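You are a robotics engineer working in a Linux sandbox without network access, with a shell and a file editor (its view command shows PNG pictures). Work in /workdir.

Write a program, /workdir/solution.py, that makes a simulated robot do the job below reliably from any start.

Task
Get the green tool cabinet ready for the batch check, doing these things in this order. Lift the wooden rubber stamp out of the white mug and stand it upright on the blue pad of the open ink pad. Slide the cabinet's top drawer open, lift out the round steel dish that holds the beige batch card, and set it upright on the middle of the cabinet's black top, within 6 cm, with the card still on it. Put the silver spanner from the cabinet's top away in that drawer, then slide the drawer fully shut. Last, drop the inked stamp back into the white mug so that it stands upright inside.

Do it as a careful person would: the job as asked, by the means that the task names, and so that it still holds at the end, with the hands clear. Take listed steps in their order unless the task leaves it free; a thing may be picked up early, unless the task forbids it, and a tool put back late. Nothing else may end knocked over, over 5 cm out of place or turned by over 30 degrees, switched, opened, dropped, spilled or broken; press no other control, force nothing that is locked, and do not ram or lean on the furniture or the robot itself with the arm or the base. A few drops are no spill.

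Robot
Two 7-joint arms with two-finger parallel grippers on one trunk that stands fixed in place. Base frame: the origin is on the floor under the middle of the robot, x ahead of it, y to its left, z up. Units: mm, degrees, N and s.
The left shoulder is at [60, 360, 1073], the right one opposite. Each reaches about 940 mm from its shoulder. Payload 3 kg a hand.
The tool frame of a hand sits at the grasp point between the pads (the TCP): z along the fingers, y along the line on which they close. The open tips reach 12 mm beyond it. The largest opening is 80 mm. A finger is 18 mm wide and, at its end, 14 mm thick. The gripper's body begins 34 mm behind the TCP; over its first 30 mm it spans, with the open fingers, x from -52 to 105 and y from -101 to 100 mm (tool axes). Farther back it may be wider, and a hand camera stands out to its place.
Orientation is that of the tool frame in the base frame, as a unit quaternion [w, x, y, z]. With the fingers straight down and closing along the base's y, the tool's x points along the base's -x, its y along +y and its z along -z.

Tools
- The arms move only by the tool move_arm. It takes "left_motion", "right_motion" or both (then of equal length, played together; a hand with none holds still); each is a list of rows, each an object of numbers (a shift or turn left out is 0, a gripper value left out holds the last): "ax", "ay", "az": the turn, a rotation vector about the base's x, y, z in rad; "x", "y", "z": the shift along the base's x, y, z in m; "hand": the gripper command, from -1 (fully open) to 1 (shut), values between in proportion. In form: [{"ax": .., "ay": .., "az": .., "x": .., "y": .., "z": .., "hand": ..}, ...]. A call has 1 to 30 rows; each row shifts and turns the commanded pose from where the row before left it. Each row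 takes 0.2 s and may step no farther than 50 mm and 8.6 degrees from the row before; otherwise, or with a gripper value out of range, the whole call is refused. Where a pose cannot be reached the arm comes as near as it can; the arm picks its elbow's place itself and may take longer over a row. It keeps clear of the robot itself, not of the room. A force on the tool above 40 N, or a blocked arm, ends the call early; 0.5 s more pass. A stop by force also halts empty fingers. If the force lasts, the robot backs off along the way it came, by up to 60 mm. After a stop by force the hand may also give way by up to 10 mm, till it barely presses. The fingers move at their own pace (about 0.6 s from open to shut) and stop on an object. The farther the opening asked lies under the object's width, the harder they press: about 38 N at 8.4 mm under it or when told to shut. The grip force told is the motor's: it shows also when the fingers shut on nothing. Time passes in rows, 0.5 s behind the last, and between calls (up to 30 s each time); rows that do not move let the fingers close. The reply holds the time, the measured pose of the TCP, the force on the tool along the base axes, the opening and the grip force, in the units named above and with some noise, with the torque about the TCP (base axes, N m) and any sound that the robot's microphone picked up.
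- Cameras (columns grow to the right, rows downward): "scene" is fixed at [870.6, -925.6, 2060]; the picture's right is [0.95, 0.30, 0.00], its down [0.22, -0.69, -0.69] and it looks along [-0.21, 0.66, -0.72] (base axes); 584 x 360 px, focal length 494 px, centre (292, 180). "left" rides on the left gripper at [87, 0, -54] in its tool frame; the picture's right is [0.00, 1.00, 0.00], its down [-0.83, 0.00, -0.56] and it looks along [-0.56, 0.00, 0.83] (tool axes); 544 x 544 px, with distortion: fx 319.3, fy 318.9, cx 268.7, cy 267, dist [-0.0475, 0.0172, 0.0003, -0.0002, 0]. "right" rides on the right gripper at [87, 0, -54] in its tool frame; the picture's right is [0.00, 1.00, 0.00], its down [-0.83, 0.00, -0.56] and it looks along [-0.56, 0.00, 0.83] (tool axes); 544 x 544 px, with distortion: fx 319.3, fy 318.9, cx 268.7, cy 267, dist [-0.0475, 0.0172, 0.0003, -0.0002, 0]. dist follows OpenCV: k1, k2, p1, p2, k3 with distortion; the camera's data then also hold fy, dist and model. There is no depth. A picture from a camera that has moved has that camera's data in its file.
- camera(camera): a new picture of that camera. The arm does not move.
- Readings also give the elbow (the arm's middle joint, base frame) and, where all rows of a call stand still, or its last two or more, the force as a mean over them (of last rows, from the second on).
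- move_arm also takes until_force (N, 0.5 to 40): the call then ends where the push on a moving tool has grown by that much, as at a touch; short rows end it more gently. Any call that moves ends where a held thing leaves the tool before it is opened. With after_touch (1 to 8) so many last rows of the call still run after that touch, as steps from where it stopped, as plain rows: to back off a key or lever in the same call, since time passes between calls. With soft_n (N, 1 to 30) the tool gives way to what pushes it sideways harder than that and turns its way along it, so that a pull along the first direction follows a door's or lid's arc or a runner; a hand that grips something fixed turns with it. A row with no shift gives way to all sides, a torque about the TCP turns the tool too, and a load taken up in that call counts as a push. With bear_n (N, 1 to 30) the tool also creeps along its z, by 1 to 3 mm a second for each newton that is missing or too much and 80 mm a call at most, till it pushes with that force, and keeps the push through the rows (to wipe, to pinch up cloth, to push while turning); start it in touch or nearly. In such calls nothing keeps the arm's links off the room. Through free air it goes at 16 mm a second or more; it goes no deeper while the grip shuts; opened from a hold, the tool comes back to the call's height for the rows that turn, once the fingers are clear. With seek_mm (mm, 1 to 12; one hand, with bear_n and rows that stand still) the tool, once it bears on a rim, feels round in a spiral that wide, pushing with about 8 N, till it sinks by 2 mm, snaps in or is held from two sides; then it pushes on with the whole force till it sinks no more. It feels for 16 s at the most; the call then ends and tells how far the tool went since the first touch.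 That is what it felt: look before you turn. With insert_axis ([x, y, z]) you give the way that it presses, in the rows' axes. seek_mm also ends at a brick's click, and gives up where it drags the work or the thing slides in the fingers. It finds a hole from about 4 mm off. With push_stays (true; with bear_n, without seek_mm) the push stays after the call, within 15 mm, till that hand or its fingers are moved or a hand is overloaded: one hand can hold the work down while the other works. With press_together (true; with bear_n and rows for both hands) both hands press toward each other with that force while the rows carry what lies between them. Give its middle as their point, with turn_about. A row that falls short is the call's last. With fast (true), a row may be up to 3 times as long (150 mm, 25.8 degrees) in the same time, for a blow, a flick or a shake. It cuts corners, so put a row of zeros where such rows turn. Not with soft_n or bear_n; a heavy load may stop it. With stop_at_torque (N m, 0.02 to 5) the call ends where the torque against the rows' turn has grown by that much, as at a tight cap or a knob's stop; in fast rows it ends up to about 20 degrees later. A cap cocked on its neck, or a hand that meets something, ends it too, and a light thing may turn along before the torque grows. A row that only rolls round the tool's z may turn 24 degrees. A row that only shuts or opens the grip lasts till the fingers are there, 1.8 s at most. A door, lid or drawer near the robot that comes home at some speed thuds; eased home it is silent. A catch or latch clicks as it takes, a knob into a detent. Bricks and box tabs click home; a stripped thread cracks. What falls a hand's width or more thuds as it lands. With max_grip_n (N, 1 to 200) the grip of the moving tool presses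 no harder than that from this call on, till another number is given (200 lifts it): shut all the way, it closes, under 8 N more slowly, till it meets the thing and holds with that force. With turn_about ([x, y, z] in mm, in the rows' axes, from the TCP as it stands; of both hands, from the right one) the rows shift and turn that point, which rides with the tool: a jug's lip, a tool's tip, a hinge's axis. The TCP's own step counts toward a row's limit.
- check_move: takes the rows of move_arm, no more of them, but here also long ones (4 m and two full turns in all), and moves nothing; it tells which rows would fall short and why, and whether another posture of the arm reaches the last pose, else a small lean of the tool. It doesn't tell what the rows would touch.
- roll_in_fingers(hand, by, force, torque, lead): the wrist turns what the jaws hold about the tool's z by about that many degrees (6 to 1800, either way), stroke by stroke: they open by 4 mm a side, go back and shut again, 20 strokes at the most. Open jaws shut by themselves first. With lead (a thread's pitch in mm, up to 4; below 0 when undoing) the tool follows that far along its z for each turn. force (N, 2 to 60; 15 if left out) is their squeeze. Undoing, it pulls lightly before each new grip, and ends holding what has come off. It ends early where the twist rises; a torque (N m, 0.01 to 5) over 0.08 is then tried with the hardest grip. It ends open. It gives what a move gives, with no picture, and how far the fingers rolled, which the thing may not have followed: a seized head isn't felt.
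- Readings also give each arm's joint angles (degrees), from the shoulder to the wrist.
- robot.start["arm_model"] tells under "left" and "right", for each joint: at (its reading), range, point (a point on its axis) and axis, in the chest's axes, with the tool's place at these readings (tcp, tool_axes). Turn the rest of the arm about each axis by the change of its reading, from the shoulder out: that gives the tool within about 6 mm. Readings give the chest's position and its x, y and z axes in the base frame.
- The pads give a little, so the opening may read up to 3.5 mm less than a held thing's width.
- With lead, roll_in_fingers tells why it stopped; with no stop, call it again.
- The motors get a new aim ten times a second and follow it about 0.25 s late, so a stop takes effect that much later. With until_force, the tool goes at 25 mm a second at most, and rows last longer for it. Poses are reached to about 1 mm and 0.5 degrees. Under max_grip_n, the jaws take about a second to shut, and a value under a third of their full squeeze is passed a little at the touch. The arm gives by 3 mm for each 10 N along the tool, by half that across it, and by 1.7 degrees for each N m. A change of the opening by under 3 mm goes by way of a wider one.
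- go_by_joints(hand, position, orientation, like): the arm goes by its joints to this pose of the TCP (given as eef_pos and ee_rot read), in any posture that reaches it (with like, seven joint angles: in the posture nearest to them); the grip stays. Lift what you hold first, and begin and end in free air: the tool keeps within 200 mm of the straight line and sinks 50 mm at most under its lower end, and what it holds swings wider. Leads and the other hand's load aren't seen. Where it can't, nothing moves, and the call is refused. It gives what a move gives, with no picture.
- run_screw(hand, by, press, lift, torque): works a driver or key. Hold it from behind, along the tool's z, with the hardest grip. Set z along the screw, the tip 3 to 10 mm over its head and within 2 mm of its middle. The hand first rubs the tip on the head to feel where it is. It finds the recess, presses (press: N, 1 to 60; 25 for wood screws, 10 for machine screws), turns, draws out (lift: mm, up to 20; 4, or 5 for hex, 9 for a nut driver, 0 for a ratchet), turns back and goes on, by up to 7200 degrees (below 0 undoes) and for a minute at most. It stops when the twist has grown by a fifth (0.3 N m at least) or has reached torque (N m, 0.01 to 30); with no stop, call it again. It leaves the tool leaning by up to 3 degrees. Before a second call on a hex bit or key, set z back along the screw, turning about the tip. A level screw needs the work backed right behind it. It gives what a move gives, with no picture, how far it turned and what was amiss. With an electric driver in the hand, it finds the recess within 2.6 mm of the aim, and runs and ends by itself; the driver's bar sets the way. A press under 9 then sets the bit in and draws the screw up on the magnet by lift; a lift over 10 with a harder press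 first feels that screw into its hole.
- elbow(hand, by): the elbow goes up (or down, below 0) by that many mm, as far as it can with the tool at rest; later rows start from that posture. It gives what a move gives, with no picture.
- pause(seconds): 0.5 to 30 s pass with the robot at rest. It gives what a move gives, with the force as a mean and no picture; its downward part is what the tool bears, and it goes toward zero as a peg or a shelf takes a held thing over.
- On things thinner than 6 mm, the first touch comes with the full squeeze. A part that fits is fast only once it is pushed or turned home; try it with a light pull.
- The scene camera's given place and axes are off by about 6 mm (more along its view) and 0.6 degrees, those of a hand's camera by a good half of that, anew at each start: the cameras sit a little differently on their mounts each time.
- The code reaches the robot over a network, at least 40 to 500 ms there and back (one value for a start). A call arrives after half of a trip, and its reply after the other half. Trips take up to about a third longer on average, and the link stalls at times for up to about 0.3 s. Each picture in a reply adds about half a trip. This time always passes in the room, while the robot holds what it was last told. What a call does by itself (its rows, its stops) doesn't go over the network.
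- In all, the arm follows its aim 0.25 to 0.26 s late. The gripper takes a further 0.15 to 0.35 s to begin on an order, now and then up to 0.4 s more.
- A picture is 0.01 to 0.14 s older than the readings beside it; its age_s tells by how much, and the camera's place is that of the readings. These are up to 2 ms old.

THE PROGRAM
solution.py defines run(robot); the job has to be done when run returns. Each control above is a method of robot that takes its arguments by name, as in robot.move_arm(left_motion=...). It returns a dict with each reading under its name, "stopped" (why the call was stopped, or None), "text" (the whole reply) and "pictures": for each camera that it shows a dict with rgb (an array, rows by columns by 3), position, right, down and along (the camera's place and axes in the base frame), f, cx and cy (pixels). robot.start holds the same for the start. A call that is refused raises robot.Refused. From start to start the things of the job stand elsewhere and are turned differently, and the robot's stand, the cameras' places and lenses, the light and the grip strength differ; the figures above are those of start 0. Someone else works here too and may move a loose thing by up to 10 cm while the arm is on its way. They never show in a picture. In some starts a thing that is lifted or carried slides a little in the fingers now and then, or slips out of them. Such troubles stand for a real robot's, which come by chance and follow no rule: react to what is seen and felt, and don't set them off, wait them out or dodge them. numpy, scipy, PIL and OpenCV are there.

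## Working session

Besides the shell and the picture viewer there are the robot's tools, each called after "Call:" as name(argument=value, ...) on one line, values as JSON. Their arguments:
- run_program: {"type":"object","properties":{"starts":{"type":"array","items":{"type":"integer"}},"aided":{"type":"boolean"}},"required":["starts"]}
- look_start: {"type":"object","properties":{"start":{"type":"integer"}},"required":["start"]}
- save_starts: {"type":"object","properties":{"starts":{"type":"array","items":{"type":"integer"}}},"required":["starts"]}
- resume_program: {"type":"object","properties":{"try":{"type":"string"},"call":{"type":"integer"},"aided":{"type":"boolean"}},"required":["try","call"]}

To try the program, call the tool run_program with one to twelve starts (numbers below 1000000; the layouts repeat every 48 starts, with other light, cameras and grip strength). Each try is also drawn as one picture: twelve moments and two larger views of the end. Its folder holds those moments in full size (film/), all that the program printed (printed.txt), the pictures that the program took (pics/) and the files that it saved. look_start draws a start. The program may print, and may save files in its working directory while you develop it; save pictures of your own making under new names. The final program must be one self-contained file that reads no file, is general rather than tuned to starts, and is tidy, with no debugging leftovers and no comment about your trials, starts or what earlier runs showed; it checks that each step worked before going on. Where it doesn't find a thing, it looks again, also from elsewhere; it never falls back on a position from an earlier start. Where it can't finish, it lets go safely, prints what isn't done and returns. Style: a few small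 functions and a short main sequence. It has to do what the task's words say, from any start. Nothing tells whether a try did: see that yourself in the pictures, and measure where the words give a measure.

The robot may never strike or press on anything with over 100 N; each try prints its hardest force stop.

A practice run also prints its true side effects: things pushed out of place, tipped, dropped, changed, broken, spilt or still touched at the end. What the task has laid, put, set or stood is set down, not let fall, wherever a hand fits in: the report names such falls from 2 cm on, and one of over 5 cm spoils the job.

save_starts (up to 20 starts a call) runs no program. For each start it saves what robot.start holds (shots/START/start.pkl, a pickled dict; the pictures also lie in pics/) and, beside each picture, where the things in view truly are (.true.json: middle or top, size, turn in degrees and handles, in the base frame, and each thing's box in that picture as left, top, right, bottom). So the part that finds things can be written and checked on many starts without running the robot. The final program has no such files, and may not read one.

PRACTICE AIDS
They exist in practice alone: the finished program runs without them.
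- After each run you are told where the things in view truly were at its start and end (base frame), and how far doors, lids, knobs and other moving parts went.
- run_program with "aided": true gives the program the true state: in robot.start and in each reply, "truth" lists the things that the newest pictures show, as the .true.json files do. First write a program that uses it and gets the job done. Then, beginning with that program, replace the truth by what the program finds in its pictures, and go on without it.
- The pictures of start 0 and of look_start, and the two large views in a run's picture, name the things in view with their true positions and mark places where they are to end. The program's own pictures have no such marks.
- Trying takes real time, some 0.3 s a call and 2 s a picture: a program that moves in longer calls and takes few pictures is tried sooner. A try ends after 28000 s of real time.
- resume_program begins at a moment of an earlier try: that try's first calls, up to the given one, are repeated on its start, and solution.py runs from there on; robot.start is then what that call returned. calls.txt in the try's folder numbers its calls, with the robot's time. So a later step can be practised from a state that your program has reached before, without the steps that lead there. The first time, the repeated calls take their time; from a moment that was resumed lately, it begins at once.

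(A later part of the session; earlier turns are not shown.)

```bash
cd /workdir; cat src/e_job.py
```

```text
# ---------------------------------------------------------------------------------------- doing

class Job:
    """The robot's two arms at work on the cabinet."""

    def __init__(self, robot):
        self.robot, self.room = robot, Room()
        self.eyes = Eyes(robot, self.room)
        self.arms = [Arm(robot, name, self.eyes.cabinet) for name in ("left", "right")]

    def make_way_for(self, arm):
        for other in self.arms:
            if other is not arm:
                other.park()

    def stand_clear(self):
        """Set down whatever is still in a hand, and take both hands away."""
        for arm in self.arms:
            if arm.holds() > 0.5:
                arm.ease_to(raised(arm.aim, FLOOR), 3)
                arm.grip(40)
            arm.park()

    def lookouts(self, target):
        """Send one hand after another to one place after another from which it sees a point."""
        for azimuth, arm in product((0, 55, -55), sorted(self.arms, key=lambda arm: np.linalg.norm(arm.shoulder - target))):
            self.make_way_for(arm)
            if arm.fly(arm.lookout(target, azimuth)):
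                yield arm

    def locate_cabinet(self):
        if not any(self.eyes.align(arm.name) for arm in self.lookouts(np.array([-30, 0, TOP]))):
            raise Failed("I can't make out the cabinet")
        for arm in self.arms:
            arm.refer_to(self.eyes.cabinet)

    def look(self, arm, *wanted):
        """Whether a hand's camera sees all the wanted things from where it is."""
        return set(wanted) <= self.eyes.survey(self.eyes.view(arm.name), *wanted)

    def find(self, *names, near=(-30, 0, TOP)):
        """Look afresh for the things: first near a point, then all over the top and the open drawer."""
        missing, drawer = set(names), [(FACE - self.room.drawer / 2, y, FLOOR) for y in (-150, 150)]
        for target in [near, (0, -200, TOP), (0, 200, TOP)] + (drawer if self.room.drawer > 50 else []):
            for arm in islice(self.lookouts(np.array(target, float)), 3):
                missing -= self.eyes.survey(self.eyes.view(arm.name), *missing)
                if not missing:
                    return
        raise Failed("I can't find the " + " and the ".join(missing))

    def way(self, arm, name, pose, grip):
        """The hand's poses from a thing's place up to its carrying height, and on to where it sees that place."""
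        tools = [shifted(pose @ grip, by) for by in self.room.ways(name, pose[None])[0]]
        back = 100 + 60 * max(tools[0][2, 0], 0)
        view = raised(shifted(tools[2], -back * tools[0][:3, 2]), tools[3][2, 3] + 15)
        return [tools[0], *map(arm.within_reach, tools[1:]), arm.off_the_wall(view)]

    def look_from(self, arm, view, name):
        """Whether a thing shows from a pose of the hand, or else from farther off."""
        farther = shifted(view, (self.room.things[name] - view @ at(z=220))[:3, 3])
        farther = arm.off_the_wall(raised(farther, max(farther[2, 3], view[2, 3] + 20)))
        return any(arm.move(pose) and self.look(arm, name) for pose in (view, farther))

    def holding(self, arm, name):
        return any(low < arm.holds() < high for low, high in self.room.kind(name).widths)

    def pick(self, arm, name, grip, missed):
        """Take a thing up; False if it wasn't where expected or didn't come along."""
        opening, things, expected = self.room.opening(name, grip), self.room.things, self.room.things[name]
        view = self.way(arm, name, expected, grip)[-1]
        self.make_way_for(arm)
        arm.grip(opening)
        if arm.fly(raised(view, HIGH)) and self.look_from(arm, view, name):
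            if change(things[name], expected) > 16:
                return False
            *way, view = self.way(arm, name, things[name], grip)
            above = arm.within_reach(raised(way[2], way[3][2, 3]))
            leeway = 10 if name == "stamp" and at_block(grip) else 4.5
            if (arm.move(above, way[2], way[1], step=25) and arm.straddle(way[0], opening) < leeway
                    and arm.grip(0) and self.holding(arm, name)):
                arm.move(*way[1:], step=20)
                if self.holding(arm, name):
                    return True
            else:
                missed.append(way[0])
            self.let_go(arm, name, grip)
        else:
            missed.append(expected @ grip)
        self.find(name, near=expected[:3, 3])
        return False

    def let_go(self, arm, name, grip):
        arm.grip(self.room.opening(name, grip) - 2)
        arm.move(arm.within_reach(raised(arm.aim, max(arm.aim[2, 3], 1100))), step=25)

    def carry(self, arm, name, goal):
        arm.glide(goal, self.room.via(name, arm.aim[:3, 3], goal[:3, 3]))
        return self.holding(arm, name)

    def regrip(self, arm, name, grip, *wanted):
        """Look with a thing in the hand; returns the grip as it is now, and whether the wanted things showed."""
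        view, pose = self.eyes.view(arm.name), arm.pose() @ np.linalg.inv(grip)
        if name == "stamp":
            pose = self.eyes.stamp_in_hand(view, pose)
            self.eyes.fit_mouth(view, pose)
        return np.linalg.inv(pose) @ arm.pose(), set(wanted) <= self.eyes.survey(view, *wanted, **{name: pose})

    def bring_over(self, arm, name, grip, goals, marks):
        """Carry the held thing over the best goal, looking on the way for the things that mark it; returns the way
        down and the grip, or None if the thing is lost, the marks don't show or no goal can be reached."""
        heights, looking = [0, 70, 140], ()
        for left in range(6, -1, -1):
            grip, seen = self.regrip(arm, name, grip, *looking)
            looking = marks = () if looking and seen else marks
            worth, poses = self.room.best_goals(arm, name, grip[None], goals())
            if worth[0] < -100 or marks and not heights:
                return None
            *_, above, view = way = self.way(arm, name, poses[0], grip)
            if marks:
                aside = 100 * view[:3, 1] * np.sign((arm.aim / 2 - view)[:2, 3] @ view[:2, 1] + 1e-6)
                above = arm.in_the_open(shifted(view, aside + [0, 0, heights.pop(0)]))
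            elif change(above, arm.aim) < 20 or not left:
                return way, grip
            if not self.carry(arm, name, above):
                return None

    def set_down(self, arm, name, way, grip):
        """Lower the held thing to its place; unless it has met something too early, let go and look at it."""
        goal, _, near, above, view = way
        place, approach = goal @ np.linalg.inv(grip), [raised(above, min(above[2, 3], goal[2, 3] + 110))]
        beyond = 2 if FLOOR + 5 < place[2, 3] < RAIL else 12
        if self.room.in_mug(place):
            *approach, near = (shifted(near, [0, 0, z]) for z in (4, -3, -4))   # to take up the arm's play first
            goal, beyond = shifted(goal, [0, 0, 14]), 0     # any lower, the fingers could catch under the mug's lip
        if arm.move(above, *approach, step=25):
            early = arm.ease_to(shifted(goal, [0, 0, -beyond]), 3, near) - beyond
            log("early", early)
            if early < self.room.kind(name).sag and self.holding(arm, name):
                pose = arm.pose() @ np.linalg.inv(grip)
                self.let_go(arm, name, grip)
                self.room.things[name] = pose
                if not self.look_from(arm, view, name):
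                    self.find(name, near=pose[:3, 3])
                return True
        if self.holding(arm, name):
            arm.move(raised(arm.aim, above[2, 3]), above, step=20)
        return False

    def put(self, arm, name, grip, goals, marks):
        """Set the held thing down at the best of the goals, or else on a free place; False if it fell."""
        for aims, signs in [(goals, marks)] * 3 + [(lambda: self.room.spare(self.arms, name), ())] * 2:
            over = self.bring_over(arm, name, grip, aims, signs)
            if over and self.set_down(arm, name, *over):
                return True
            if not self.holding(arm, name):
                break
        else:
            arm.ease_to(raised(arm.aim, FLOOR), 3)
        self.let_go(arm, name, grip)
        self.find(name, *marks, near=(*arm.aim[:2, 3], TOP))
        return False

    def loosen(self, name):
        """Slide a thing that the fingers can't get round to where they can; False if there is no way."""
        room = self.room
        if room.roomy(self.arms, name) or room.kind(name) is KINDS["stamp"]:
            return False
        if name == "dish":
            moved = self.hook_dish()
        else:
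            moved = any(self.shove(shoves, press=name == "spanner") for shoves in room.nudges(self.arms, name))
        if moved:
            self.find(name, near=room.things[name][:3, 3])
        return moved

    def hook_dish(self):
        """Draw the dish out from under the top in two strokes; False if there is no way."""
        room, moved = self.room, False
        for _ in range(2):
            went = next(filter(None, map(self.shove, room.hooks(self.arms))), 0)
            room.things["dish"] = shifted(room.things["dish"], [min(15 - went, 0), 0, 0])
            moved |= went > 0
        if moved:
            self.shove_drawer(room.drawer)              # it may have come along, into an arm's way
        return moved

    def right_stamp(self):
        """If the stamp leans in the mug, and still does at a second look, press on its knob and draw it upright."""
        for strokes in range(5):
            if not self.room.stamp_leans():
                return
            if strokes:
                self.shove(self.room.rightings(self.arms), press=True)
            self.find("mug", "stamp", near=self.room.things["mug"][:3, 3])
        if self.room.stamp_leans():
            raise Failed("the stamp leans in the mug")

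    def bring(self, name, goals, done, *marks):
        """Set a thing down at one of the goals, even if it has fallen there; if need be, first stand it up,
        slide it clear or set it down halfway."""
        room, missed, nudges, laid, halfway = self.room, [], 0, True, False
        for _ in range(20):
            if name == "stamp":
                self.right_stamp()
            if laid and done():
                return
            aims, signs = (goals, marks) if upright(room.things[name]) else (lambda: room.standing(self.arms), ())
            worth, arm, grip = room.plan(self.arms, name, aims(), missed)
            log("plan", name, round(worth, 1), arm and arm.name, upright(room.things[name]), arm and name == "stamp" and ('knob' if grip[2,3]>30 else 'LWT'[abs(grip[:3,1]).argmax()]))
            if worth < 10 and nudges < 5 and self.loosen(name):
                nudges += 1
                continue
            stops = room.halfway(self.arms, name, aims()) if arm and worth < (-50 if halfway and laid else 8) else None
            detour = stops and room.plan(self.arms, name, stops, missed)
            halfway = bool(detour) and detour[0] > worth + 6
            if halfway:
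                log("plan relay", name, round(detour[0], 1), detour[1] and detour[1].name, name == "stamp" and ('knob' if detour[2][2,3]>30 else 'LWT'[abs(detour[2][:3,1]).argmax()]))
                (worth, arm, grip), aims, signs = detour, lambda: stops, ()
            if worth < -100:
                break
            laid = self.pick(arm, name, grip, missed) and self.put(arm, name, grip, aims, signs)
            if laid:
                missed.clear()
        if not done():
            raise Failed(f"I can't get the {name} to its place")

    def shove(self, shoves, press=False):
        """Carry out the first of the shoves that the fingers get down to, if asked pressing lightly on the way;
        returns how far they went."""
        manner = dict(bear_n=5, insert_axis=[0, 0, -1]) if press else {}
        for _, arm, start, stroke in shoves:
            log("shove", _, arm.name, start[:3, 3], start[:3, 2], stroke)
            self.make_way_for(arm)
            if not arm.fly(raised(start, HIGH)):
                continue
            arm.grip(0)
            if arm.move(shifted(start, [0, 0, 30]), step=25) and arm.ease_to(start, 4) < 6:
                way, most = unit(stroke * [1, 1, 0]), 1 - 25 / np.hypot(*stroke[:2])
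                arm.move(slid(start, most * stroke), slid(start, stroke), step=(5, 2), until_force=14, **manner)
                went = (arm.pose() - start)[:3, 3] @ way
                arm.move(*(shifted(arm.aim, [0, 0, z] - 8 * way) for z in (6 * press, 130)), step=25)
                return went
            arm.move(shifted(start, [0, 0, 130]))
        return 0

    def widest(self):
        """How far the drawer can come out before it meets the foot of an arm."""
        widest = TRAVEL
        for x, y, _ in (arm.shoulder for arm in self.arms):
            aside = max(abs(y) - 313, 0)
            if aside < 85:
                widest = min(widest, LIP - x - np.sqrt(85 ** 2 - aside ** 2))
        return widest - 7 * (200 < widest < TRAVEL)

    def pull_ways(self, out):
        """Arms and poses for drawing the shut drawer out: level fingers that pinch the pull."""
        def strain(choice):
            arm, y, azimuth = choice
            wrists = [[LIP - x - 207, y - 3.5 * azimuth, PULL] - arm.shoulder for x in (0, out)]
            return max(abs(np.linalg.norm(wrists, axis=1) - 480)) + 5 * abs(azimuth)

        for arm, y, azimuth in sorted(product(self.arms, range(-250, 251, 50), (0, -15, 15)), key=strain)[:30]:
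            roll = 90 if arm.shoulder[1] > y else -90
            way = [at(LIP + x, y, PULL + z) @ hand_down(azimuth, lean, roll) for x, z, lean in
                   [(-45, 200, 45), (-30, 0, 90), (3, 0, 90), (3 - out, 0, 90), (-25 - out, 0, 90), (-25 - out, 200, 45)]]
            if arm.can_move(*way):
                log("pull", arm.name, y, azimuth)
                yield arm, way

    def pull_drawer(self, out):
        self.make_way_for(None)
        for arm, (above, before, start, end, behind, away) in self.pull_ways(out):
            arm.grip(50)
            if arm.move(above, before) and arm.ease_to(start, 5) < 6 and 20 < arm.grip(0) < 28:
                start = arm.pose()
                arm.move(end, step=18)
                self.room.slide(start[0, 3] - arm.pose()[0, 3])
            arm.grip(50)
            back = arm.aim[:3, 3] - end[:3, 3]
            arm.move(shifted(behind, back), shifted(away, back))
            log("drawer", self.room.drawer)
            if self.room.drawer > out - 15:
                return
            arm.park()
        raise Failed("the drawer doesn't come out")

    def shove_drawer(self, to):
        """Slide the drawer with shut fingers: behind its front to open it, on its pull to shut it."""
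        room = self.room
        way, touch, lean = (-1, INSIDE_FRONT + 9, 0) if to > room.drawer else (1, LIP - 15, 22)
        for _ in range(3):
            starts = np.array([at(touch - room.drawer - 15 * way, y, PULL + lean / 3 - 2) @ hand_down(0, lean, roll)
                               for y, roll in grid(range(-240, 241, 40), (0, 180))])
            length = abs(to - room.drawer) + (15 if to else 25)
            went = self.shove(room.shoves(self.arms, starts, abs(starts[:, 1, 3]) / 20, np.array([way * length, 0, 0]), room.bulk()))
            room.slide(room.drawer - way * max(went - 15, 0))
            log("drawer", room.drawer)
            if abs(room.drawer - to) < 8:
                return
        raise Failed("the drawer doesn't slide all the way")


def ink_stamp(job):
    room = job.room
    job.locate_cabinet()
    job.find("mug", "stamp", "pad", "spanner")
    job.bring("stamp", room.on_pad, room.stamp_on_pad, "pad")


def open_drawer(job):
    job.pull_drawer(min(AJAR, job.widest()))
    if job.widest() > job.room.drawer + 8:
        job.shove_drawer(job.widest())


def centre_dish(job):
    job.bring("dish", job.room.on_middle, lambda: gap(job.room.things["dish"], at(z=TOP)) < 52)


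def move_dish(job):
    job.find("dish", near=(FACE - job.room.drawer / 2, 0, FLOOR))
    centre_dish(job)


def stow_spanner(job):
    job.bring("spanner", job.room.into_drawer, lambda: job.room.things["spanner"][2, 3] < RAIL)


def shut_drawer(job):
    job.shove_drawer(0)
    del job.room.things["spanner"]


def return_stamp(job):
    for _ in range(2):
        job.find("mug", "stamp", "dish")
        centre_dish(job)
        job.bring("stamp", job.room.into_mug, job.room.stamp_in_mug, "mug")


STEPS = [("stand the stamp on the ink pad", ink_stamp), ("open the top drawer", open_drawer),
         ("set the dish on the middle of the top", move_dish), ("put the spanner in the drawer", stow_spanner),
         ("shut the drawer", shut_drawer), ("put the stamp back in the mug", return_stamp)]


def run(robot):
    job, left = Job(robot), list(STEPS)
    try:
        while left:
            left[0][1](job)
            left.pop(0)
    except (Failed, robot.Refused) as why:
        print(f"Stopped: {why}. Not done:", "; ".join(name for name, _ in left))
    job.stand_clear()
```

```bash
cd /workdir; cat dev/m.py dev/harness.py dev/build.sh dev/final.sh; python - <<'E'
import cv2,numpy as np,glob
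ims=[]
for n in ('011','028','043','057','073','089'):
    f=glob.glob(f'runs/080_start625/pics/{n}_*.png')[0]
    im=cv2.imread(f)[80:360,130:410]; im=cv2.resize(im,None,fx=2,fy=2,interpolation=cv2.INTER_CUBIC); cv2.putText(im,n,(4,20),0,0.7,(0,255,255),2); ims.append(im)
cv2.imwrite('/tmp/m.png',np.vstack([np.hstack(ims[:3]),np.hstack(ims[3:])]))
E
```

```text
import sys,cv2,numpy as np
# m.py out cols size files...
out,cols,size=sys.argv[1],int(sys.argv[2]),int(sys.argv[3]); ims=[]
for f in sys.argv[4:]:
    im=cv2.imread(f); k=size/max(im.shape[:2]); im=cv2.resize(im,None,fx=k,fy=k,interpolation=cv2.INTER_AREA if k<1 else cv2.INTER_CUBIC)
    c=np.zeros((size,size,3),np.uint8); c[:im.shape[0],:im.shape[1]]=im[:size,:size]
    cv2.putText(c,f.split('/')[-1][:-4],(4,16),0,0.5,(0,255,255),1); ims.append(c)
while len(ims)%cols: ims.append(np.zeros_like(ims[0]))
cv2.imwrite(out,np.vstack([np.hstack(ims[i:i+cols]) for i in range(0,len(ims),cols)]))



# ---- development harness
import pickle, time
np.set_printoptions(precision=1, suppress=True, linewidth=200)
NOW={}
def truth_poses(truth):
    N={'rubber stamp':'stamp','enamel mug':'mug','spanner':'spanner','steel parts dish':'dish'}; out={}
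    for t in truth:
        n=N.get(t['name'])
        if t['name']=='ink pad' and 'top' in t: n='pad'; p=at(*t['top'],t['yaw'])
        elif n is None: continue
        elif n=='stamp':
            c=np.array(t['centre']); p=at(*c,t['yaw'])
            if t['tilt']>3:
                z=unit(np.array(t['handles'][0])-c); x=unit(p[:3,0]-z*(z@p[:3,0])+[0,0,1e-3]); p[:3,:3]=np.c_[x,np.cross(z,x),z]
            p=p@at(z=-39)
        else:
            p=at(*t['centre'][:2],t['foot_top_z'][0]+(2 if n=='spanner' else 0),t['yaw'])
            if n=='mug': p=p@at(-15.5)
        out[n]=(p,t.get('tilt',0))
    return out
def show(p): return '%s y%d'%(np.round(p[:3,3]).astype(int),yaw_of(p))+(' t%d'%np.degrees(np.arccos(p[2,2].clip(-1,1))) if p[2,2]<.998 else '')
def log(*a):
    if a[0] in ('   see','   held'):
        name,score,pose=('stamp',*a[1:]) if a[0]=='   held' else a[1:4]; wanted=a[0]=='   held' or a[4]; a=[a[0],name+'!'*wanted,'%.2f'%score]
        if score<.3 and not wanted: return
        if pose is not None:
            a.append(show(pose)); T=NOW.get('truth',{}).get(name)
            if T:
                t=np.linalg.inv(NOW['job'].eyes.cabinet)@T[0]; a.append('err %s'%(pose-t)[:3,3])
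                if gap(pose,t)>5 and score>LOOKS[name].least or T[1]>3: a.append(('WRONG ' if gap(pose,t)>5 else '')+'true %s tilt %d'%(show(t),T[1]))
    print(*a, file=open('log.txt', 'a'))
class Spy:
    def __init__(s, robot): s._r=robot; s.start=robot.start; s.Refused=robot.Refused; s.n=0; s.keep(robot.start)
    def keep(s,r):
        if r.get('pictures'):
            pickle.dump({k:v for k,v in r.items() if k!='text'},open('shot%03d.pkl'%s.n,'wb')); NOW['truth']=truth_poses(r.get('truth',[]))
    def __getattr__(s, name):
        def call(**kw):
            try: r=getattr(s._r,name)(**kw)
            except s.Refused as e: log('REFUSED',name,e); raise
            s.n+=1
            if name=='camera':
                j=NOW.get('job'); r['state']=j and dict(things=dict(j.room.things),drawer=j.room.drawer,cabinet=j.eyes.cabinet,mount=j.eyes.mounts[kw['camera']])
                log('#%d'%s.n,'camera',kw['camera']); s.keep(r); return r
            if name=='check_move':
                if 'short' in r['text']: log('#%d'%s.n,'check',r['text'][:130])
                return r
            h=kw.get('hand') or ('left' if 'left_motion' in kw else 'right')
            rows=kw.get(h+'_motion',[]); j=NOW.get('job'); C=np.linalg.inv(j.eyes.cabinet) if j else np.eye(4)
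            ex=[l.replace('the force on the tool changed by as much as was asked; the commanded pose now lies on the row\'s line, as far along as the tool got','touch')[:200] for l in r['text'].split('\n') if not l.startswith(('left_','right_','chest','clock','truth','stops so')) and 'joints allow' not in l]
            log('#%d'%s.n,r['clock'],h[0].upper(),name[:4],len(rows),kw.get('until_force',''),(C@tool_pose(r,h))[:3,3],'F',np.round(r[h+'_wrist_force']).astype(int),'w',r[h+'_opening'],'q',np.round(r[h+'_joint angles']).astype(int),*ex)
            return r
        return call
_move=Arm.move
def _m(self,*poses,**kw):
    r=_move(self,*poses,**kw); e=self.pose()[:3,3]-poses[-1][:3,3]
    if np.linalg.norm(e)>3.5 and 'until_force' not in kw: log('      off',e,'lean',round(np.degrees(np.arccos(-poses[-1][2,2].clip(-1,1)))))
    return r
Arm.move=_m
_init=Job.__init__
def _i(self,robot): _init(self,robot); NOW['job']=self
Job.__init__=_i
_loc=Job.locate_cabinet
def _l(self):
    rough=self.eyes.cabinet; _loc(self); log('cabinet',self.eyes.cabinet[:2,3],'%.2f'%yaw_of(self.eyes.cabinet),'rough',rough[:2,3])
Job.locate_cabinet=_l
_run=run
def run(robot):
    t=time.process_time()
    try: _run(Spy(robot))
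    finally: log('cpu',time.process_time()-t)
cd /workdir; cat src/a_head.py src/b_eyes.py src/c_arm.py src/d_plan.py src/e_job.py dev/harness.py $1 > solution.py; python3 -c "import solution"
cd /workdir; cat src/a_head.py src/b_eyes.py src/c_arm.py src/d_plan.py src/e_job.py | grep -v '^ *log(' | python3 -c "
import sys,re; print(re.sub(r'\n{4,}','\n\n\n',sys.stdin.read()).rstrip())" > solution.py; python3 -c "import solution"; wc solution.py; grep -n "log(" solution.py | grep -v np.log
```

View /tmp/m.png

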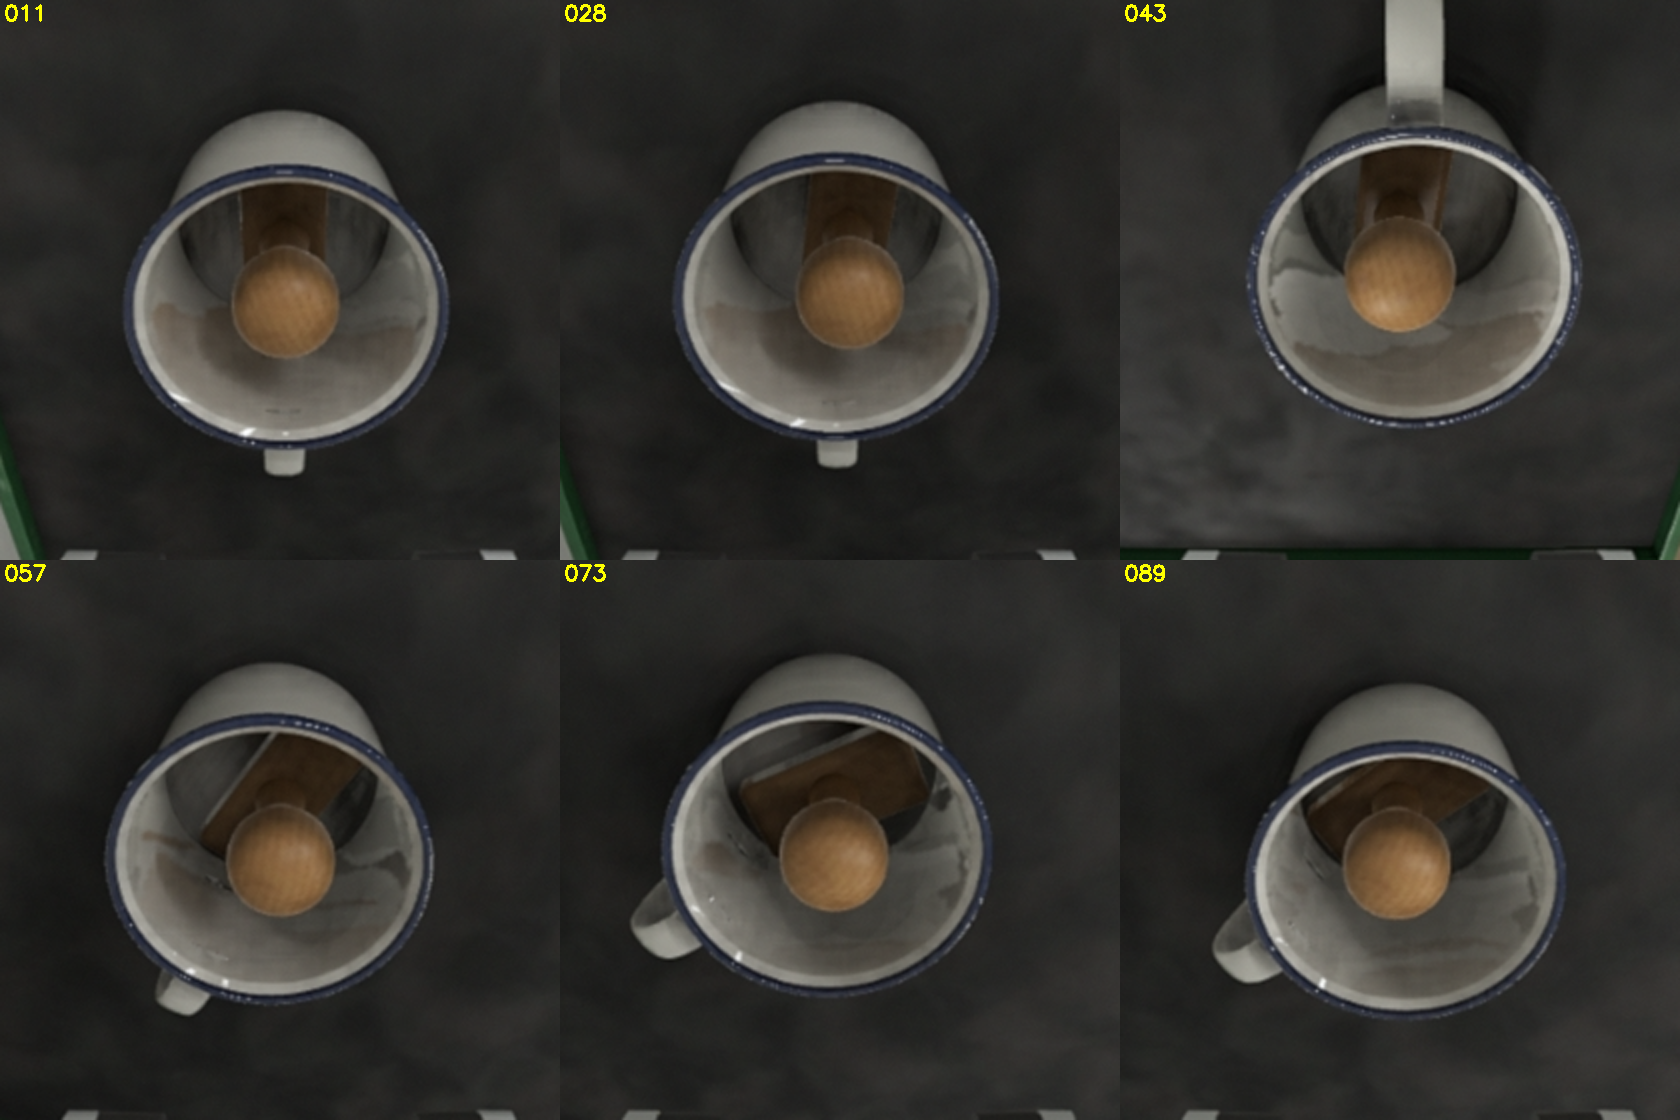

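```bash
cd /workdir; cat src/d_plan.py
```

```text
# ------------------------------------------------------------------------------------- planning

class Kind:
    """How a thing is handled: its grips with their costs, its outline, and the fingers' settings."""

    def __init__(self, grips, outline, opening, widths, sag, carry, hub=0):
        self.grips = np.array([grip for grip, _ in grips])
        self.costs = np.array([cost for _, cost in grips], float)
        self.outline, self.opening = outline, opening
        self.widths = widths                            # the ranges in which the fingers hold it, and it alone
        self.sag = sag                                  # how far it may hang lower than thought
        self.carry, self.hub = carry, hub               # the height at which a point on its axis is carried


def tip_depth(lean):
    """How far the lowest corner of a leaning finger lies under the grasp point."""
    return 11 * np.cos(np.radians(lean)) + 9 * np.sin(np.radians(lean))


def fallen_grips():
    """Grips, with their costs, for the fallen stamp: at its knob, and across its block's thickness, width or length."""
    for azimuth, side, lean, roll, skew in grid(range(0, 360, 90), (0, -13, 13), range(45, 136, 15), (0, 180), (0, -27, 27)):
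        yield at(z=KNOB - 1) @ hand_down(azimuth + side, lean) @ at(0, 0, -5, roll + skew), (abs(side) + abs(skew)) / 4
    for end, azimuth, side, roll, skew in grid((0, 180), range(90, 271, 15), (0, -14, 14), (-90, 90), (0, -14, 14)):
        yield at(yaw=end) @ at(23, 0, 9.5) @ hand_down(azimuth, 90 + side, roll + skew) @ at(z=-4), 4 + (abs(side) + abs(skew)) / 4
    for end, skew, lean, roll in grid(range(0, 360, 90), (0, -14, 14), range(90, 175, 12), (0, 180)):
        yield at(yaw=end) @ at(4 if end % 180 else 21, 0, 9.5) @ turn("x", skew) @ hand_down(180, lean, roll) @ at(z=-2), 4 + abs(skew) / 4


def at_block(grips):
    return grips[..., 2, 3] < KNOB / 2


def stamp_opening(grips, at_knob):
    """How wide the fingers open for each grip of the stamp."""
    return np.where(at_block(grips), 2 * abs(grips[..., :3, 1]) @ BASE + 17, at_knob).clip(0, 80)


def clears_stamp(grip):
    """Whether the open hand fits round the stamp at a grip."""
    half = stamp_opening(grip, 39) / 2
    hand = [box(-20, 20, -100, 100, -99, -34), box(-52, 0, -15, 15, -83, -45),
            *[box(-9, 9, *sorted([s * half, s * (half + thick)]), -34, end) for s in (-1, 1) for thick, end in ((14.5, 11), (21, -10))]]
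    return clearance(placed(np.linalg.inv(grip), LOOKS["stamp"].shape[:, :3]), hand) > 1


STAMP_OUTLINE = np.vstack([grid([-31, 0, 31], [-16, 16], [3, 19]), ring(16, KNOB, 4), [[0, 0, 78]]])
KINDS = {
    "stamp": Kind([(at(z=KNOB) @ hand_down(azimuth, lean) @ at(-min(lean / 5, 6), 0, -6.5, roll),
                    0.25 * lean + 2 * (roll and lean > 30))
                   for azimuth, lean, roll in grid(range(0, 360, 15), range(0, 57, 8), (0, 180))],
                  STAMP_OUTLINE, opening=38, widths=[(24, 33)], sag=14, carry=1116, hub=KNOB),
    "fallen stamp": Kind([(grip, cost) for grip, cost in fallen_grips() if clears_stamp(grip)],
                         STAMP_OUTLINE, opening=39, widths=[(14, 18.5), (24, 33), (57, 64)], sag=14, carry=1116, hub=KNOB),
    "dish": Kind([(at(yaw=angle) @ at(y=48, z=17) @ turn("x", -16) @ at(z=tip_depth(lean))
                   @ hand_down(azimuth, lean, roll), 0.2 * lean)
                  for angle, azimuth, lean, roll in grid(range(0, 360, 15), (0, 180), (0, 15, 30, 42), (0, 180))
                  if lean or not azimuth],
                 np.vstack([ring(55, 35), ring(45, 3), grid([-64, 0, 64], [-38, 38], [CARD_HEIGHT])]),
                 opening=24, widths=[(0.5, 8)], sag=26, carry=1070),
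    "spanner": Kind([(at(x=along, z=2 + tip_depth(lean)) @ hand_down(azimuth, lean, roll), 0.2 * abs(along) + 0.4 * lean)
                     for along, azimuth, lean, roll in grid(range(-48, 37, 12), (0, 180), (0, 12, 25), (0, 180))
                     if lean or not azimuth],
                    grid(np.linspace(-87, 87, 7), [-13, 13], [4]), opening=26, widths=[(2, 16)], sag=22, carry=1070)}
# What the things take up: upright cylinders by the middle of their top and their radius; for the stamp, balls.
BULK = {"mug": [(0, 0, 80, 44), (62, 0, 72, 14)], "dish": [(0, 0, 35, 56), (0, 0, 15, 74)],
        "stamp": [(x, 0, 10, 16) for x in (-18, 0, 18)] + [(0, 0, 30, 8), (0, 0, 45, 11), (0, 0, KNOB, 16)],
        "pad": [(x, y, z, 42) for x in (-22, 22) for y, z in ((0, 2), (72, -7))],
        "spanner": [(x, 0, 7, 8.5) for x in range(-54, 55, 12)] + [(-76, 0, 9, 12), (73, 0, 9, 16)]}
POKES = np.array([at(z=2 + tip_depth(lean)) @ hand_down(azimuth, lean, roll)
                  for azimuth, lean, roll in grid(range(0, 360, 30), (0, 45), (0, 180)) if lean or not roll])
TIGHT, AMPLE = -3, 22                           # the least room that may still do, and more than enough


class Room:
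    """What is known of the cabinet: where the things are and how far the drawer is out."""

    def __init__(self):
        self.things, self.drawer = {}, 0.0

    def kind(self, name):
        return KINDS["fallen stamp" if name == "stamp" and not upright(self.things[name]) else name]

    def opening(self, name, grips):
        opening = self.kind(name).opening
        return stamp_opening(grips, opening) if name == "stamp" else np.full(grips.shape[:-2], opening)

    def rest(self, name):
        """The way in which a thing rests now."""
        return min(all_rests(name), key=lambda rest: np.linalg.norm(rest[2, :3] - self.things[name][2, :3]))

    def in_mug(self, poses):
        off = poses[..., :3, 3] - self.things["mug"][:3, 3]
        return (np.linalg.norm(off[..., :2], axis=-1) < 25) & (off[..., 2] < MUG_HEIGHT - 15)

    def surfaces(self):
        return [box(FACE, -FACE, -340, 340, RAIL, TOP), box(LIP - self.drawer, -FACE, -313, 313, 0, FLOOR),
                box(WALL, 2000, -3000, 3000, 0, 3000)]

    def edges(self):
        """The mat's rim and the drawer's walls."""
        solids = [box(LIP - self.drawer, INSIDE_FRONT - self.drawer, -313, 313, 800, PULL_TOP)]
        for s in (-1, 1):
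            solids += [box(*sorted([s * MAT[0], -s * FACE]), -340, 340, RAIL, RIM),
                       box(FACE, -FACE, *sorted([s * MAT[1], s * 340]), RAIL, RIM),
                       box(INSIDE_FRONT - self.drawer, 0, *sorted([s * INSIDE_SIDE, s * 320]), 800, PULL_TOP)]
        return solids

    def bulk(self, but=()):
        """The things, as upright cylinders."""
        tops = [(placed(pose, [point])[0] + [0, 0, radius * (name == "stamp")], radius)
                for name, pose in self.things.items() if name not in but for *point, radius in BULK[name]]
        return [cylinder(top, radius, (FLOOR if top[2] < RAIL else TOP) - 20, top[2]) for top, radius in tops]

    def obstacles(self, but=()):
        return self.edges() + self.bulk(but)

    def slide(self, to):
        """Note that the drawer, with what lies in it, has moved."""
        for name, pose in self.things.items():
            if pose[2, 3] < RAIL:
                self.things[name] = shifted(pose, [self.drawer - to, 0, 0])
        self.drawer = to

    def ways(self, name, poses):
        """For each pose of a thing, the shifts that take it out from under the top or out of the mug and up to
        its carrying height; the stamp rises away from a near edge."""
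        kind, ways = self.kind(name), np.zeros((len(poses), 4, 3))
        under = placed(poses, kind.outline)[..., 0].max(-1) - FACE + 10
        ways[:, 2:, 0] = -np.where(poses[:, 2, 3] < RAIL, under.clip(0), 0)[:, None]
        ways[:, 1:3, 2] = 24
        if name == "stamp":
            ways[:, 2, 2] += 62 * self.in_mug(poses)
            inward = poses[:, :3, 3].clip([-110, -200, 0], [WALL, 200, HIGH]) - poses[:, :3, 3]
            room = clearance(poses[:, None, :3, 3] + inward[:, None] * [[0.5], [1]], self.bulk(["stamp", "pad"]))
            ways[:, 3] = inward * (room[:, None] > 60)
        ways[:, 3, 2] = np.maximum(kind.carry - poses[:, 2, 3] - kind.hub * poses[:, 2, 2], ways[:, 2, 2])
        return ways

    def ease(self, arm, name, poses, grips):
        """The least room (to the arm's limits and to the obstacles) with the thing at each of the
        poses in each of the grips, on the whole way up from there; below -100 where that can't work."""
        if len(poses) > 1 and len(poses) * len(grips) > 2000:
            return np.vstack([self.ease(arm, name, half, grips) for half in np.array_split(poses, 2)])
        ways = self.ways(name, poses)
        ways = np.concatenate([ways, ways[:, 2:].mean(1, keepdims=True)], 1)
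        tools = shifted(np.repeat((poses[:, None] @ grips)[:, :, None], 5, 2), ways[:, None])
        inside = np.broadcast_to(self.in_mug(poses)[:, None] & (name == "stamp"), tools.shape[:2])
        lean = np.degrees(np.arccos(-tools[:, :, 0, 2, 2].clip(-1, 1)))
        ease = np.minimum(arm.slack(tools[:, :, :3]).min(-1), np.where(inside, 30 - 0.56 * lean, 2 * (70 - lean))).clip(None, AMPLE)
        good = ease > TIGHT
        tools = tools[good]
        body = clearance(arm.body(tools), self.obstacles([name]) + self.surfaces()).min(-1)
        tips = placed(tools[:, :3], fingers(self.opening(name, grips)[good.nonzero()[1], None]))
        room = np.where(inside[good], AMPLE, clearance(tips, self.obstacles([name])).min(-1))
        room = np.minimum(2 * room + 3, 12 * clearance(tips[:, 0], self.surfaces()) + 8)
        ease[good] = np.minimum.reduce([ease[good], body, np.maximum(room, room / 5)])
        return ease - 30 * (ease <= 0) - 100 * (ease <= TIGHT)

    def roomy(self, arms, name):
        return any(self.ease(arm, name, self.things[name][None], self.kind(name).grips).max() > 9 for arm in arms)

    def best_goals(self, arm, name, grips, goals):
        """For each grip: the worth of the best of the goals, and that goal."""
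        poses, costs = goals
        worth = self.ease(arm, name, poses, grips) - costs[:, None]
        return worth.max(0), poses[worth.argmax(0)]

    def plan(self, arms, name, goals, missed):
        """The worth, arm and grip of the best way to take a thing to one of the goals; grips near
        poses of the hand that have missed it are worth less."""
        kind, plans = self.kind(name), []
        costs = kind.costs + [sum(20 * (change(self.things[name] @ grip, miss) < 20) for miss in missed) for grip in kind.grips]
        for arm in arms:
            take = self.ease(arm, name, self.things[name][None], kind.grips)[0]
            good = np.flatnonzero(take > -100)
            if len(good):
                put = self.best_goals(arm, name, kind.grips[good], goals)[0]
                worth = np.minimum(take[good], put) + 0.2 * (take[good] + put) - costs[good]
                plans.append((worth.max(), arm, kind.grips[good[worth.argmax()]]))
        return max(plans, key=lambda plan: plan[0], default=(-np.inf, None, None))

    def free(self, name, poses, costs, margin):
        """Those of the poses at which the thing touches nothing; a tight place costs more."""
        room = clearance(placed(poses, KINDS[name].outline), self.obstacles([name]))
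        if room.max() <= 3:
            raise Failed(f"there is no room for the {name}")
        return poses[room > 3], (costs + (margin - room).clip(0))[room > 3]

    def anywhere(self, arms, name, rests):
        """Roomy places on the top, handy for both arms, with the thing resting in one of the given ways."""
        spots = grid(range(-120, 121, 30), range(-210, 211, 30), [TOP + 5])
        room = clearance(spots[:, None], self.obstacles([name]))
        reach = np.sort([np.linalg.norm(spots - arm.shoulder, axis=1) for arm in arms], 0)
        order = np.argsort(0.7 * reach[1] + 0.3 * reach[0] - 2.5 * room.clip(None, 130) + 1000 * (room < 45))
        chosen = []
        for spot in spots[order]:
            if len(chosen) < 6 and all(np.linalg.norm(spot - other) > 50 for other in chosen):
                chosen.append(spot)
        poses = np.array([at(x, y, TOP, yaw) @ rest for x, y, _ in chosen for yaw in range(0, 360, 30) for rest in rests])
        return self.free(name, poses, np.zeros(len(poses)), 20)

    def spare(self, arms, name):
        """Places for setting a thing down anyhow, if possible upright."""
        poses, costs = self.anywhere(arms, name, all_rests(name))
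        return poses, costs + 10 * (poses[:, 2, 2] < 0.9)

    def standing(self, arms):
        """Places for standing the stamp up; from a slight tilt it settles by itself."""
        tilts = [at()] + [at(z=10) @ turn("y", angle) for angle in (-18, 18)] + [at(z=2) @ turn("x", angle) for angle in (-9, 9)]
        poses, costs = self.anywhere(arms, "stamp", tilts)
        return poses, costs + 3 * (poses[:, 2, 2] < 0.999)

    def on_pad(self):
        shifts = grid((-11, 0, 11), (-6, 0, 6), (-8, 0, 8, 172, 180, 188))
        off = abs(shifts[:, 0]) * 0.5 + abs(shifts[:, 1]) + abs((shifts[:, 2] + 90) % 180 - 90) * 0.7
        return np.array([self.things["pad"] @ at(x, y, 0, yaw) for x, y, yaw in shifts])[off < 12], off[off < 12]

    def stamp_on_pad(self):
        stamp = np.linalg.inv(self.things["pad"]) @ self.things["stamp"]
        return upright(stamp) and (abs(placed(stamp, STAMP_OUTLINE)[:, :2]) < [52, 33]).all()

    def stamp_in_mug(self):
        stamp = self.things["stamp"]
        return upright(stamp) and self.in_mug(stamp) and stamp[2, 3] < TOP + 20

    def stamp_leans(self):
        """Whether the knob in the mug is farther off the middle than that of a standing stamp can be."""
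        return self.stamp_in_mug() and gap(self.things["stamp"], self.things["mug"] @ at(z=MUG_FLOOR)) > 11

    def into_mug(self):
        return np.array([at(*self.things["mug"][:2, 3], TOP + MUG_FLOOR, yaw) for yaw in range(0, 360, 15)]), np.zeros(24)

    def on_middle(self):
        spots = np.vstack([[[0, 0, 0]], ring(20, count=6), ring(40, count=8)])
        poses = np.array([at(x, y, TOP, yaw) for x, y, _ in spots for yaw in range(0, 360, 20)])
        return self.free("dish", poses, 0.25 * np.hypot(poses[:, 0, 3], poses[:, 1, 3]), 15)

    def into_drawer(self, name="spanner", heights=(0, 15, 40)):
        """Places in the open part of the drawer; where the hand doesn't fit in, a little over its floor."""
        middle = (INSIDE_FRONT - self.drawer + FACE) / 2
        spots = grid((-45, 0), (-160, -80, 0, 80, 160), heights, range(0, 360, 30))
        poses = np.array([at(middle + x, y, FLOOR + z, yaw) for x, y, z, yaw in spots])
        clear = placed(poses, KINDS[name].outline)[..., 0].max(1) < FACE - 10
        return self.free(name, poses[clear], abs(spots[clear, :3]) @ [0.05, 0.01, 0.7], 12)

    def shoves(self, arms, starts, costs, stroke, solids):
        """The easiest few ways to slide shut fingers from one of the poses: their worth, arm, first pose and stroke."""
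        tools, plans = np.array([slid(starts, t * stroke) for t in (0, 0.5, 1)]), []
        for arm, other in (arms, arms[::-1]):
            free = np.minimum(clearance(arm.body(tools), solids + self.surfaces() + [cylinder(other.shoulder, 170, 0, 1500)]),
                              clearance(placed(tools, HAND), [cylinder(arm.shoulder, 130, 0, 1500)]))
            ease = np.minimum(arm.slack(tools), 3 * free).min(0).clip(None, 60)
            plans += [(worth, arm, start, stroke) for worth, start in zip((ease - costs)[ease > 0], starts[ease > 0])]
        return sorted(plans, key=lambda plan: -plan[0])[:4]

    def hooks(self, arms):
        """Shoves that draw the dish out from under the top, the longest first."""
        x, y, z = self.things["dish"][:3, 3]
        starts = np.array([at(x - 34, y, FLOOR + tip + tip_depth(lean)) @ hand_down(0, lean, roll)
                           for tip, lean, roll in grid((19, 25), (0, 15, 30, 45), (0, 180))])
        return [self.shoves(arms, starts, 0, np.array([-stroke, 0, 0]), self.obstacles(["dish"]))
                for stroke in (80, 60, 45, 30) if z < RAIL and x - stroke > FACE - 95]

    def rightings(self, arms):
        """Shoves that draw the knob of the leaning stamp to the middle of the mug."""
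        knob, mug = self.things["stamp"][:2, 3], self.things["mug"][:2, 3]
        return self.shoves(arms, at(*knob, TOP + MUG_HEIGHT - 2) @ POKES, 10 * POKES[:, 2, 2], np.r_[26 * unit(mug - knob), 0],
                           self.obstacles(["stamp"]))

    def nudges(self, arms, name):
        """Shoves that drag the spanner or push the fallen stamp; those that leave it handiest come first."""
        pose, kind, others, nudges = self.things[name], self.kind(name), self.obstacles([name]), []
        for starts, costs, stroke, after in drags(pose) if name == "spanner" else pushes(pose):
            path = clearance(np.linspace(placed(pose, kind.outline), placed(after, kind.outline), 9), others)
            if path[-1] < 2 or path.min() < min(path[0], 2) - 1:
                continue
            tips = placed(np.array([slid(starts, t * stroke) for t in (0, 0.25, 0.5, 0.75)]), fingers(0))
            room = np.minimum(clearance(tips, others).min(0), clearance(tips[0], others if name == "spanner" else self.obstacles()))
            shoves = self.shoves(arms, starts[room > -1], (costs + 4 * (4 - room).clip(0))[room > -1], stroke, others)
            ease = max(self.ease(arm, name, after[None], kind.grips).max() for arm in arms)
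            if shoves and (ease > -100 or min(unit(pose[:3, 3] - arm.shoulder)[:2] @ unit(stroke[:2]) for arm in arms) < -0.5):
                nudges.append((ease + shoves[0][0] / 4, shoves))
        return [shoves for _, shoves in sorted(nudges, key=lambda nudge: -nudge[0])]

    def halfway(self, arms, name, goals):
        """Free places from which one of the arms can take the thing on to the goals."""
        kind, (poses, costs) = self.kind(name), self.anywhere(arms, name, [self.rest(name)])
        if self.things[name][2, 3] < RAIL:
            poses, costs = map(np.concatenate, zip((poses, costs), self.into_drawer(name, [0])))
        onward = np.full(len(poses), -200.0)
        for arm in arms:
            take = self.ease(arm, name, poses, kind.grips)
            good = take.max(0) > 0
            if good.any():
                put = self.best_goals(arm, name, kind.grips[good], goals)[0]
                worth = np.minimum(take[:, good], put) - kind.costs[good]
                onward = np.maximum(onward, worth.max(1))
        return poses, costs + (AMPLE - 5 - onward).clip(0) + [100 * (change(pose, self.things[name]) < 25) for pose in poses]

    def via(self, name, start, end):
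        """A point by which to carry a thing, so that it passes neither over other things nor near an edge."""
        vias = np.vstack([[(start + end) / 2], grid(range(-300, 121, 30), range(-270, 271, 45), [end[2]])])
        times = np.linspace(0, 1, 8)[:, None, None]
        points = np.concatenate([start + times * (vias - start), vias + times * (end - vias)]) * [1, 1, 0] + [0, 0, TOP + 5]
        room = np.minimum.reduce([clearance(points[:, :, None], self.bulk([name])) + 30, MAT[1] - abs(points[..., 1]),
                                  points[..., 0] + MAT[0] + self.drawer])
        lengths = np.linalg.norm([vias - start, end - vias], axis=2)
        return vias[(lengths * (1 + (90 - room).clip(0).reshape(2, 8, -1).mean(1) / 12)).sum(0).argmin()]


def drags(pose):
    """Ways to press on the spanner and slide it: first poses of the fingers, their costs, the stroke and the outcome."""
    plumb = POKES[POKES[:, 2, 2] < -0.99]
    pokes = np.vstack([POKES, at(y=-5) @ plumb, at(y=5) @ plumb])
    costs = 0.4 * abs(pokes[:, 1, 3]) + 10 * abs(pokes[:, 0, 2]) + 25 * abs(pokes[:, 1, 2])
    for along, (x, y, yaw) in product((0, -48, 48), np.vstack([ring(35, 0, 12), ring(65, 0, 12), ring(35, -30, 8), ring(35, 30, 8)])):
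        yield (pose @ at(along, 0, 5) @ pokes, costs + abs(along) / 6 + abs(yaw) / 4, np.r_[pose[:2, :2] @ [x, y], yaw],
               pose @ at(along + x, y, 0, yaw / 2) @ at(-along))       # it follows about half of the turn


def pushes(pose):
    """Likewise for pushing the fallen stamp, at its middle or off it."""
    points, backs = np.array(BULK["stamp"])[:, :3], np.arange(6, 56, 2)
    for way, aside in grid(range(0, 360, 30), (0, -0.6, 0.6)):
        frame = at(*placed(pose, points).mean(0)[:2], TOP, yaw_of(pose) + way)
        x, y, _ = placed(np.linalg.inv(frame) @ pose, points).T
        line = aside * (abs(y).max() + 14)
        if not aside or abs(line) > 20:
            starts = np.vstack([frame @ at(x[abs(y - line).argsort()[:2]].min() - back, line) @ POKES for back in backs])
            costs = np.repeat(backs / 4, len(POKES)) + 12 * abs(aside) + 24 * (way % 90 > 0)
            yield starts, costs, 62 * frame[:3, 0], frame @ at(55 - 50 * abs(aside), yaw=-45 * aside) @ np.linalg.inv(frame) @ pose


def all_rests(name):
    return [rest @ turn("z", flip) for rest in LOOKS[name].rests for flip in (0, 180)]


def upright(pose):
    return pose[2, 2] > 0.95
```

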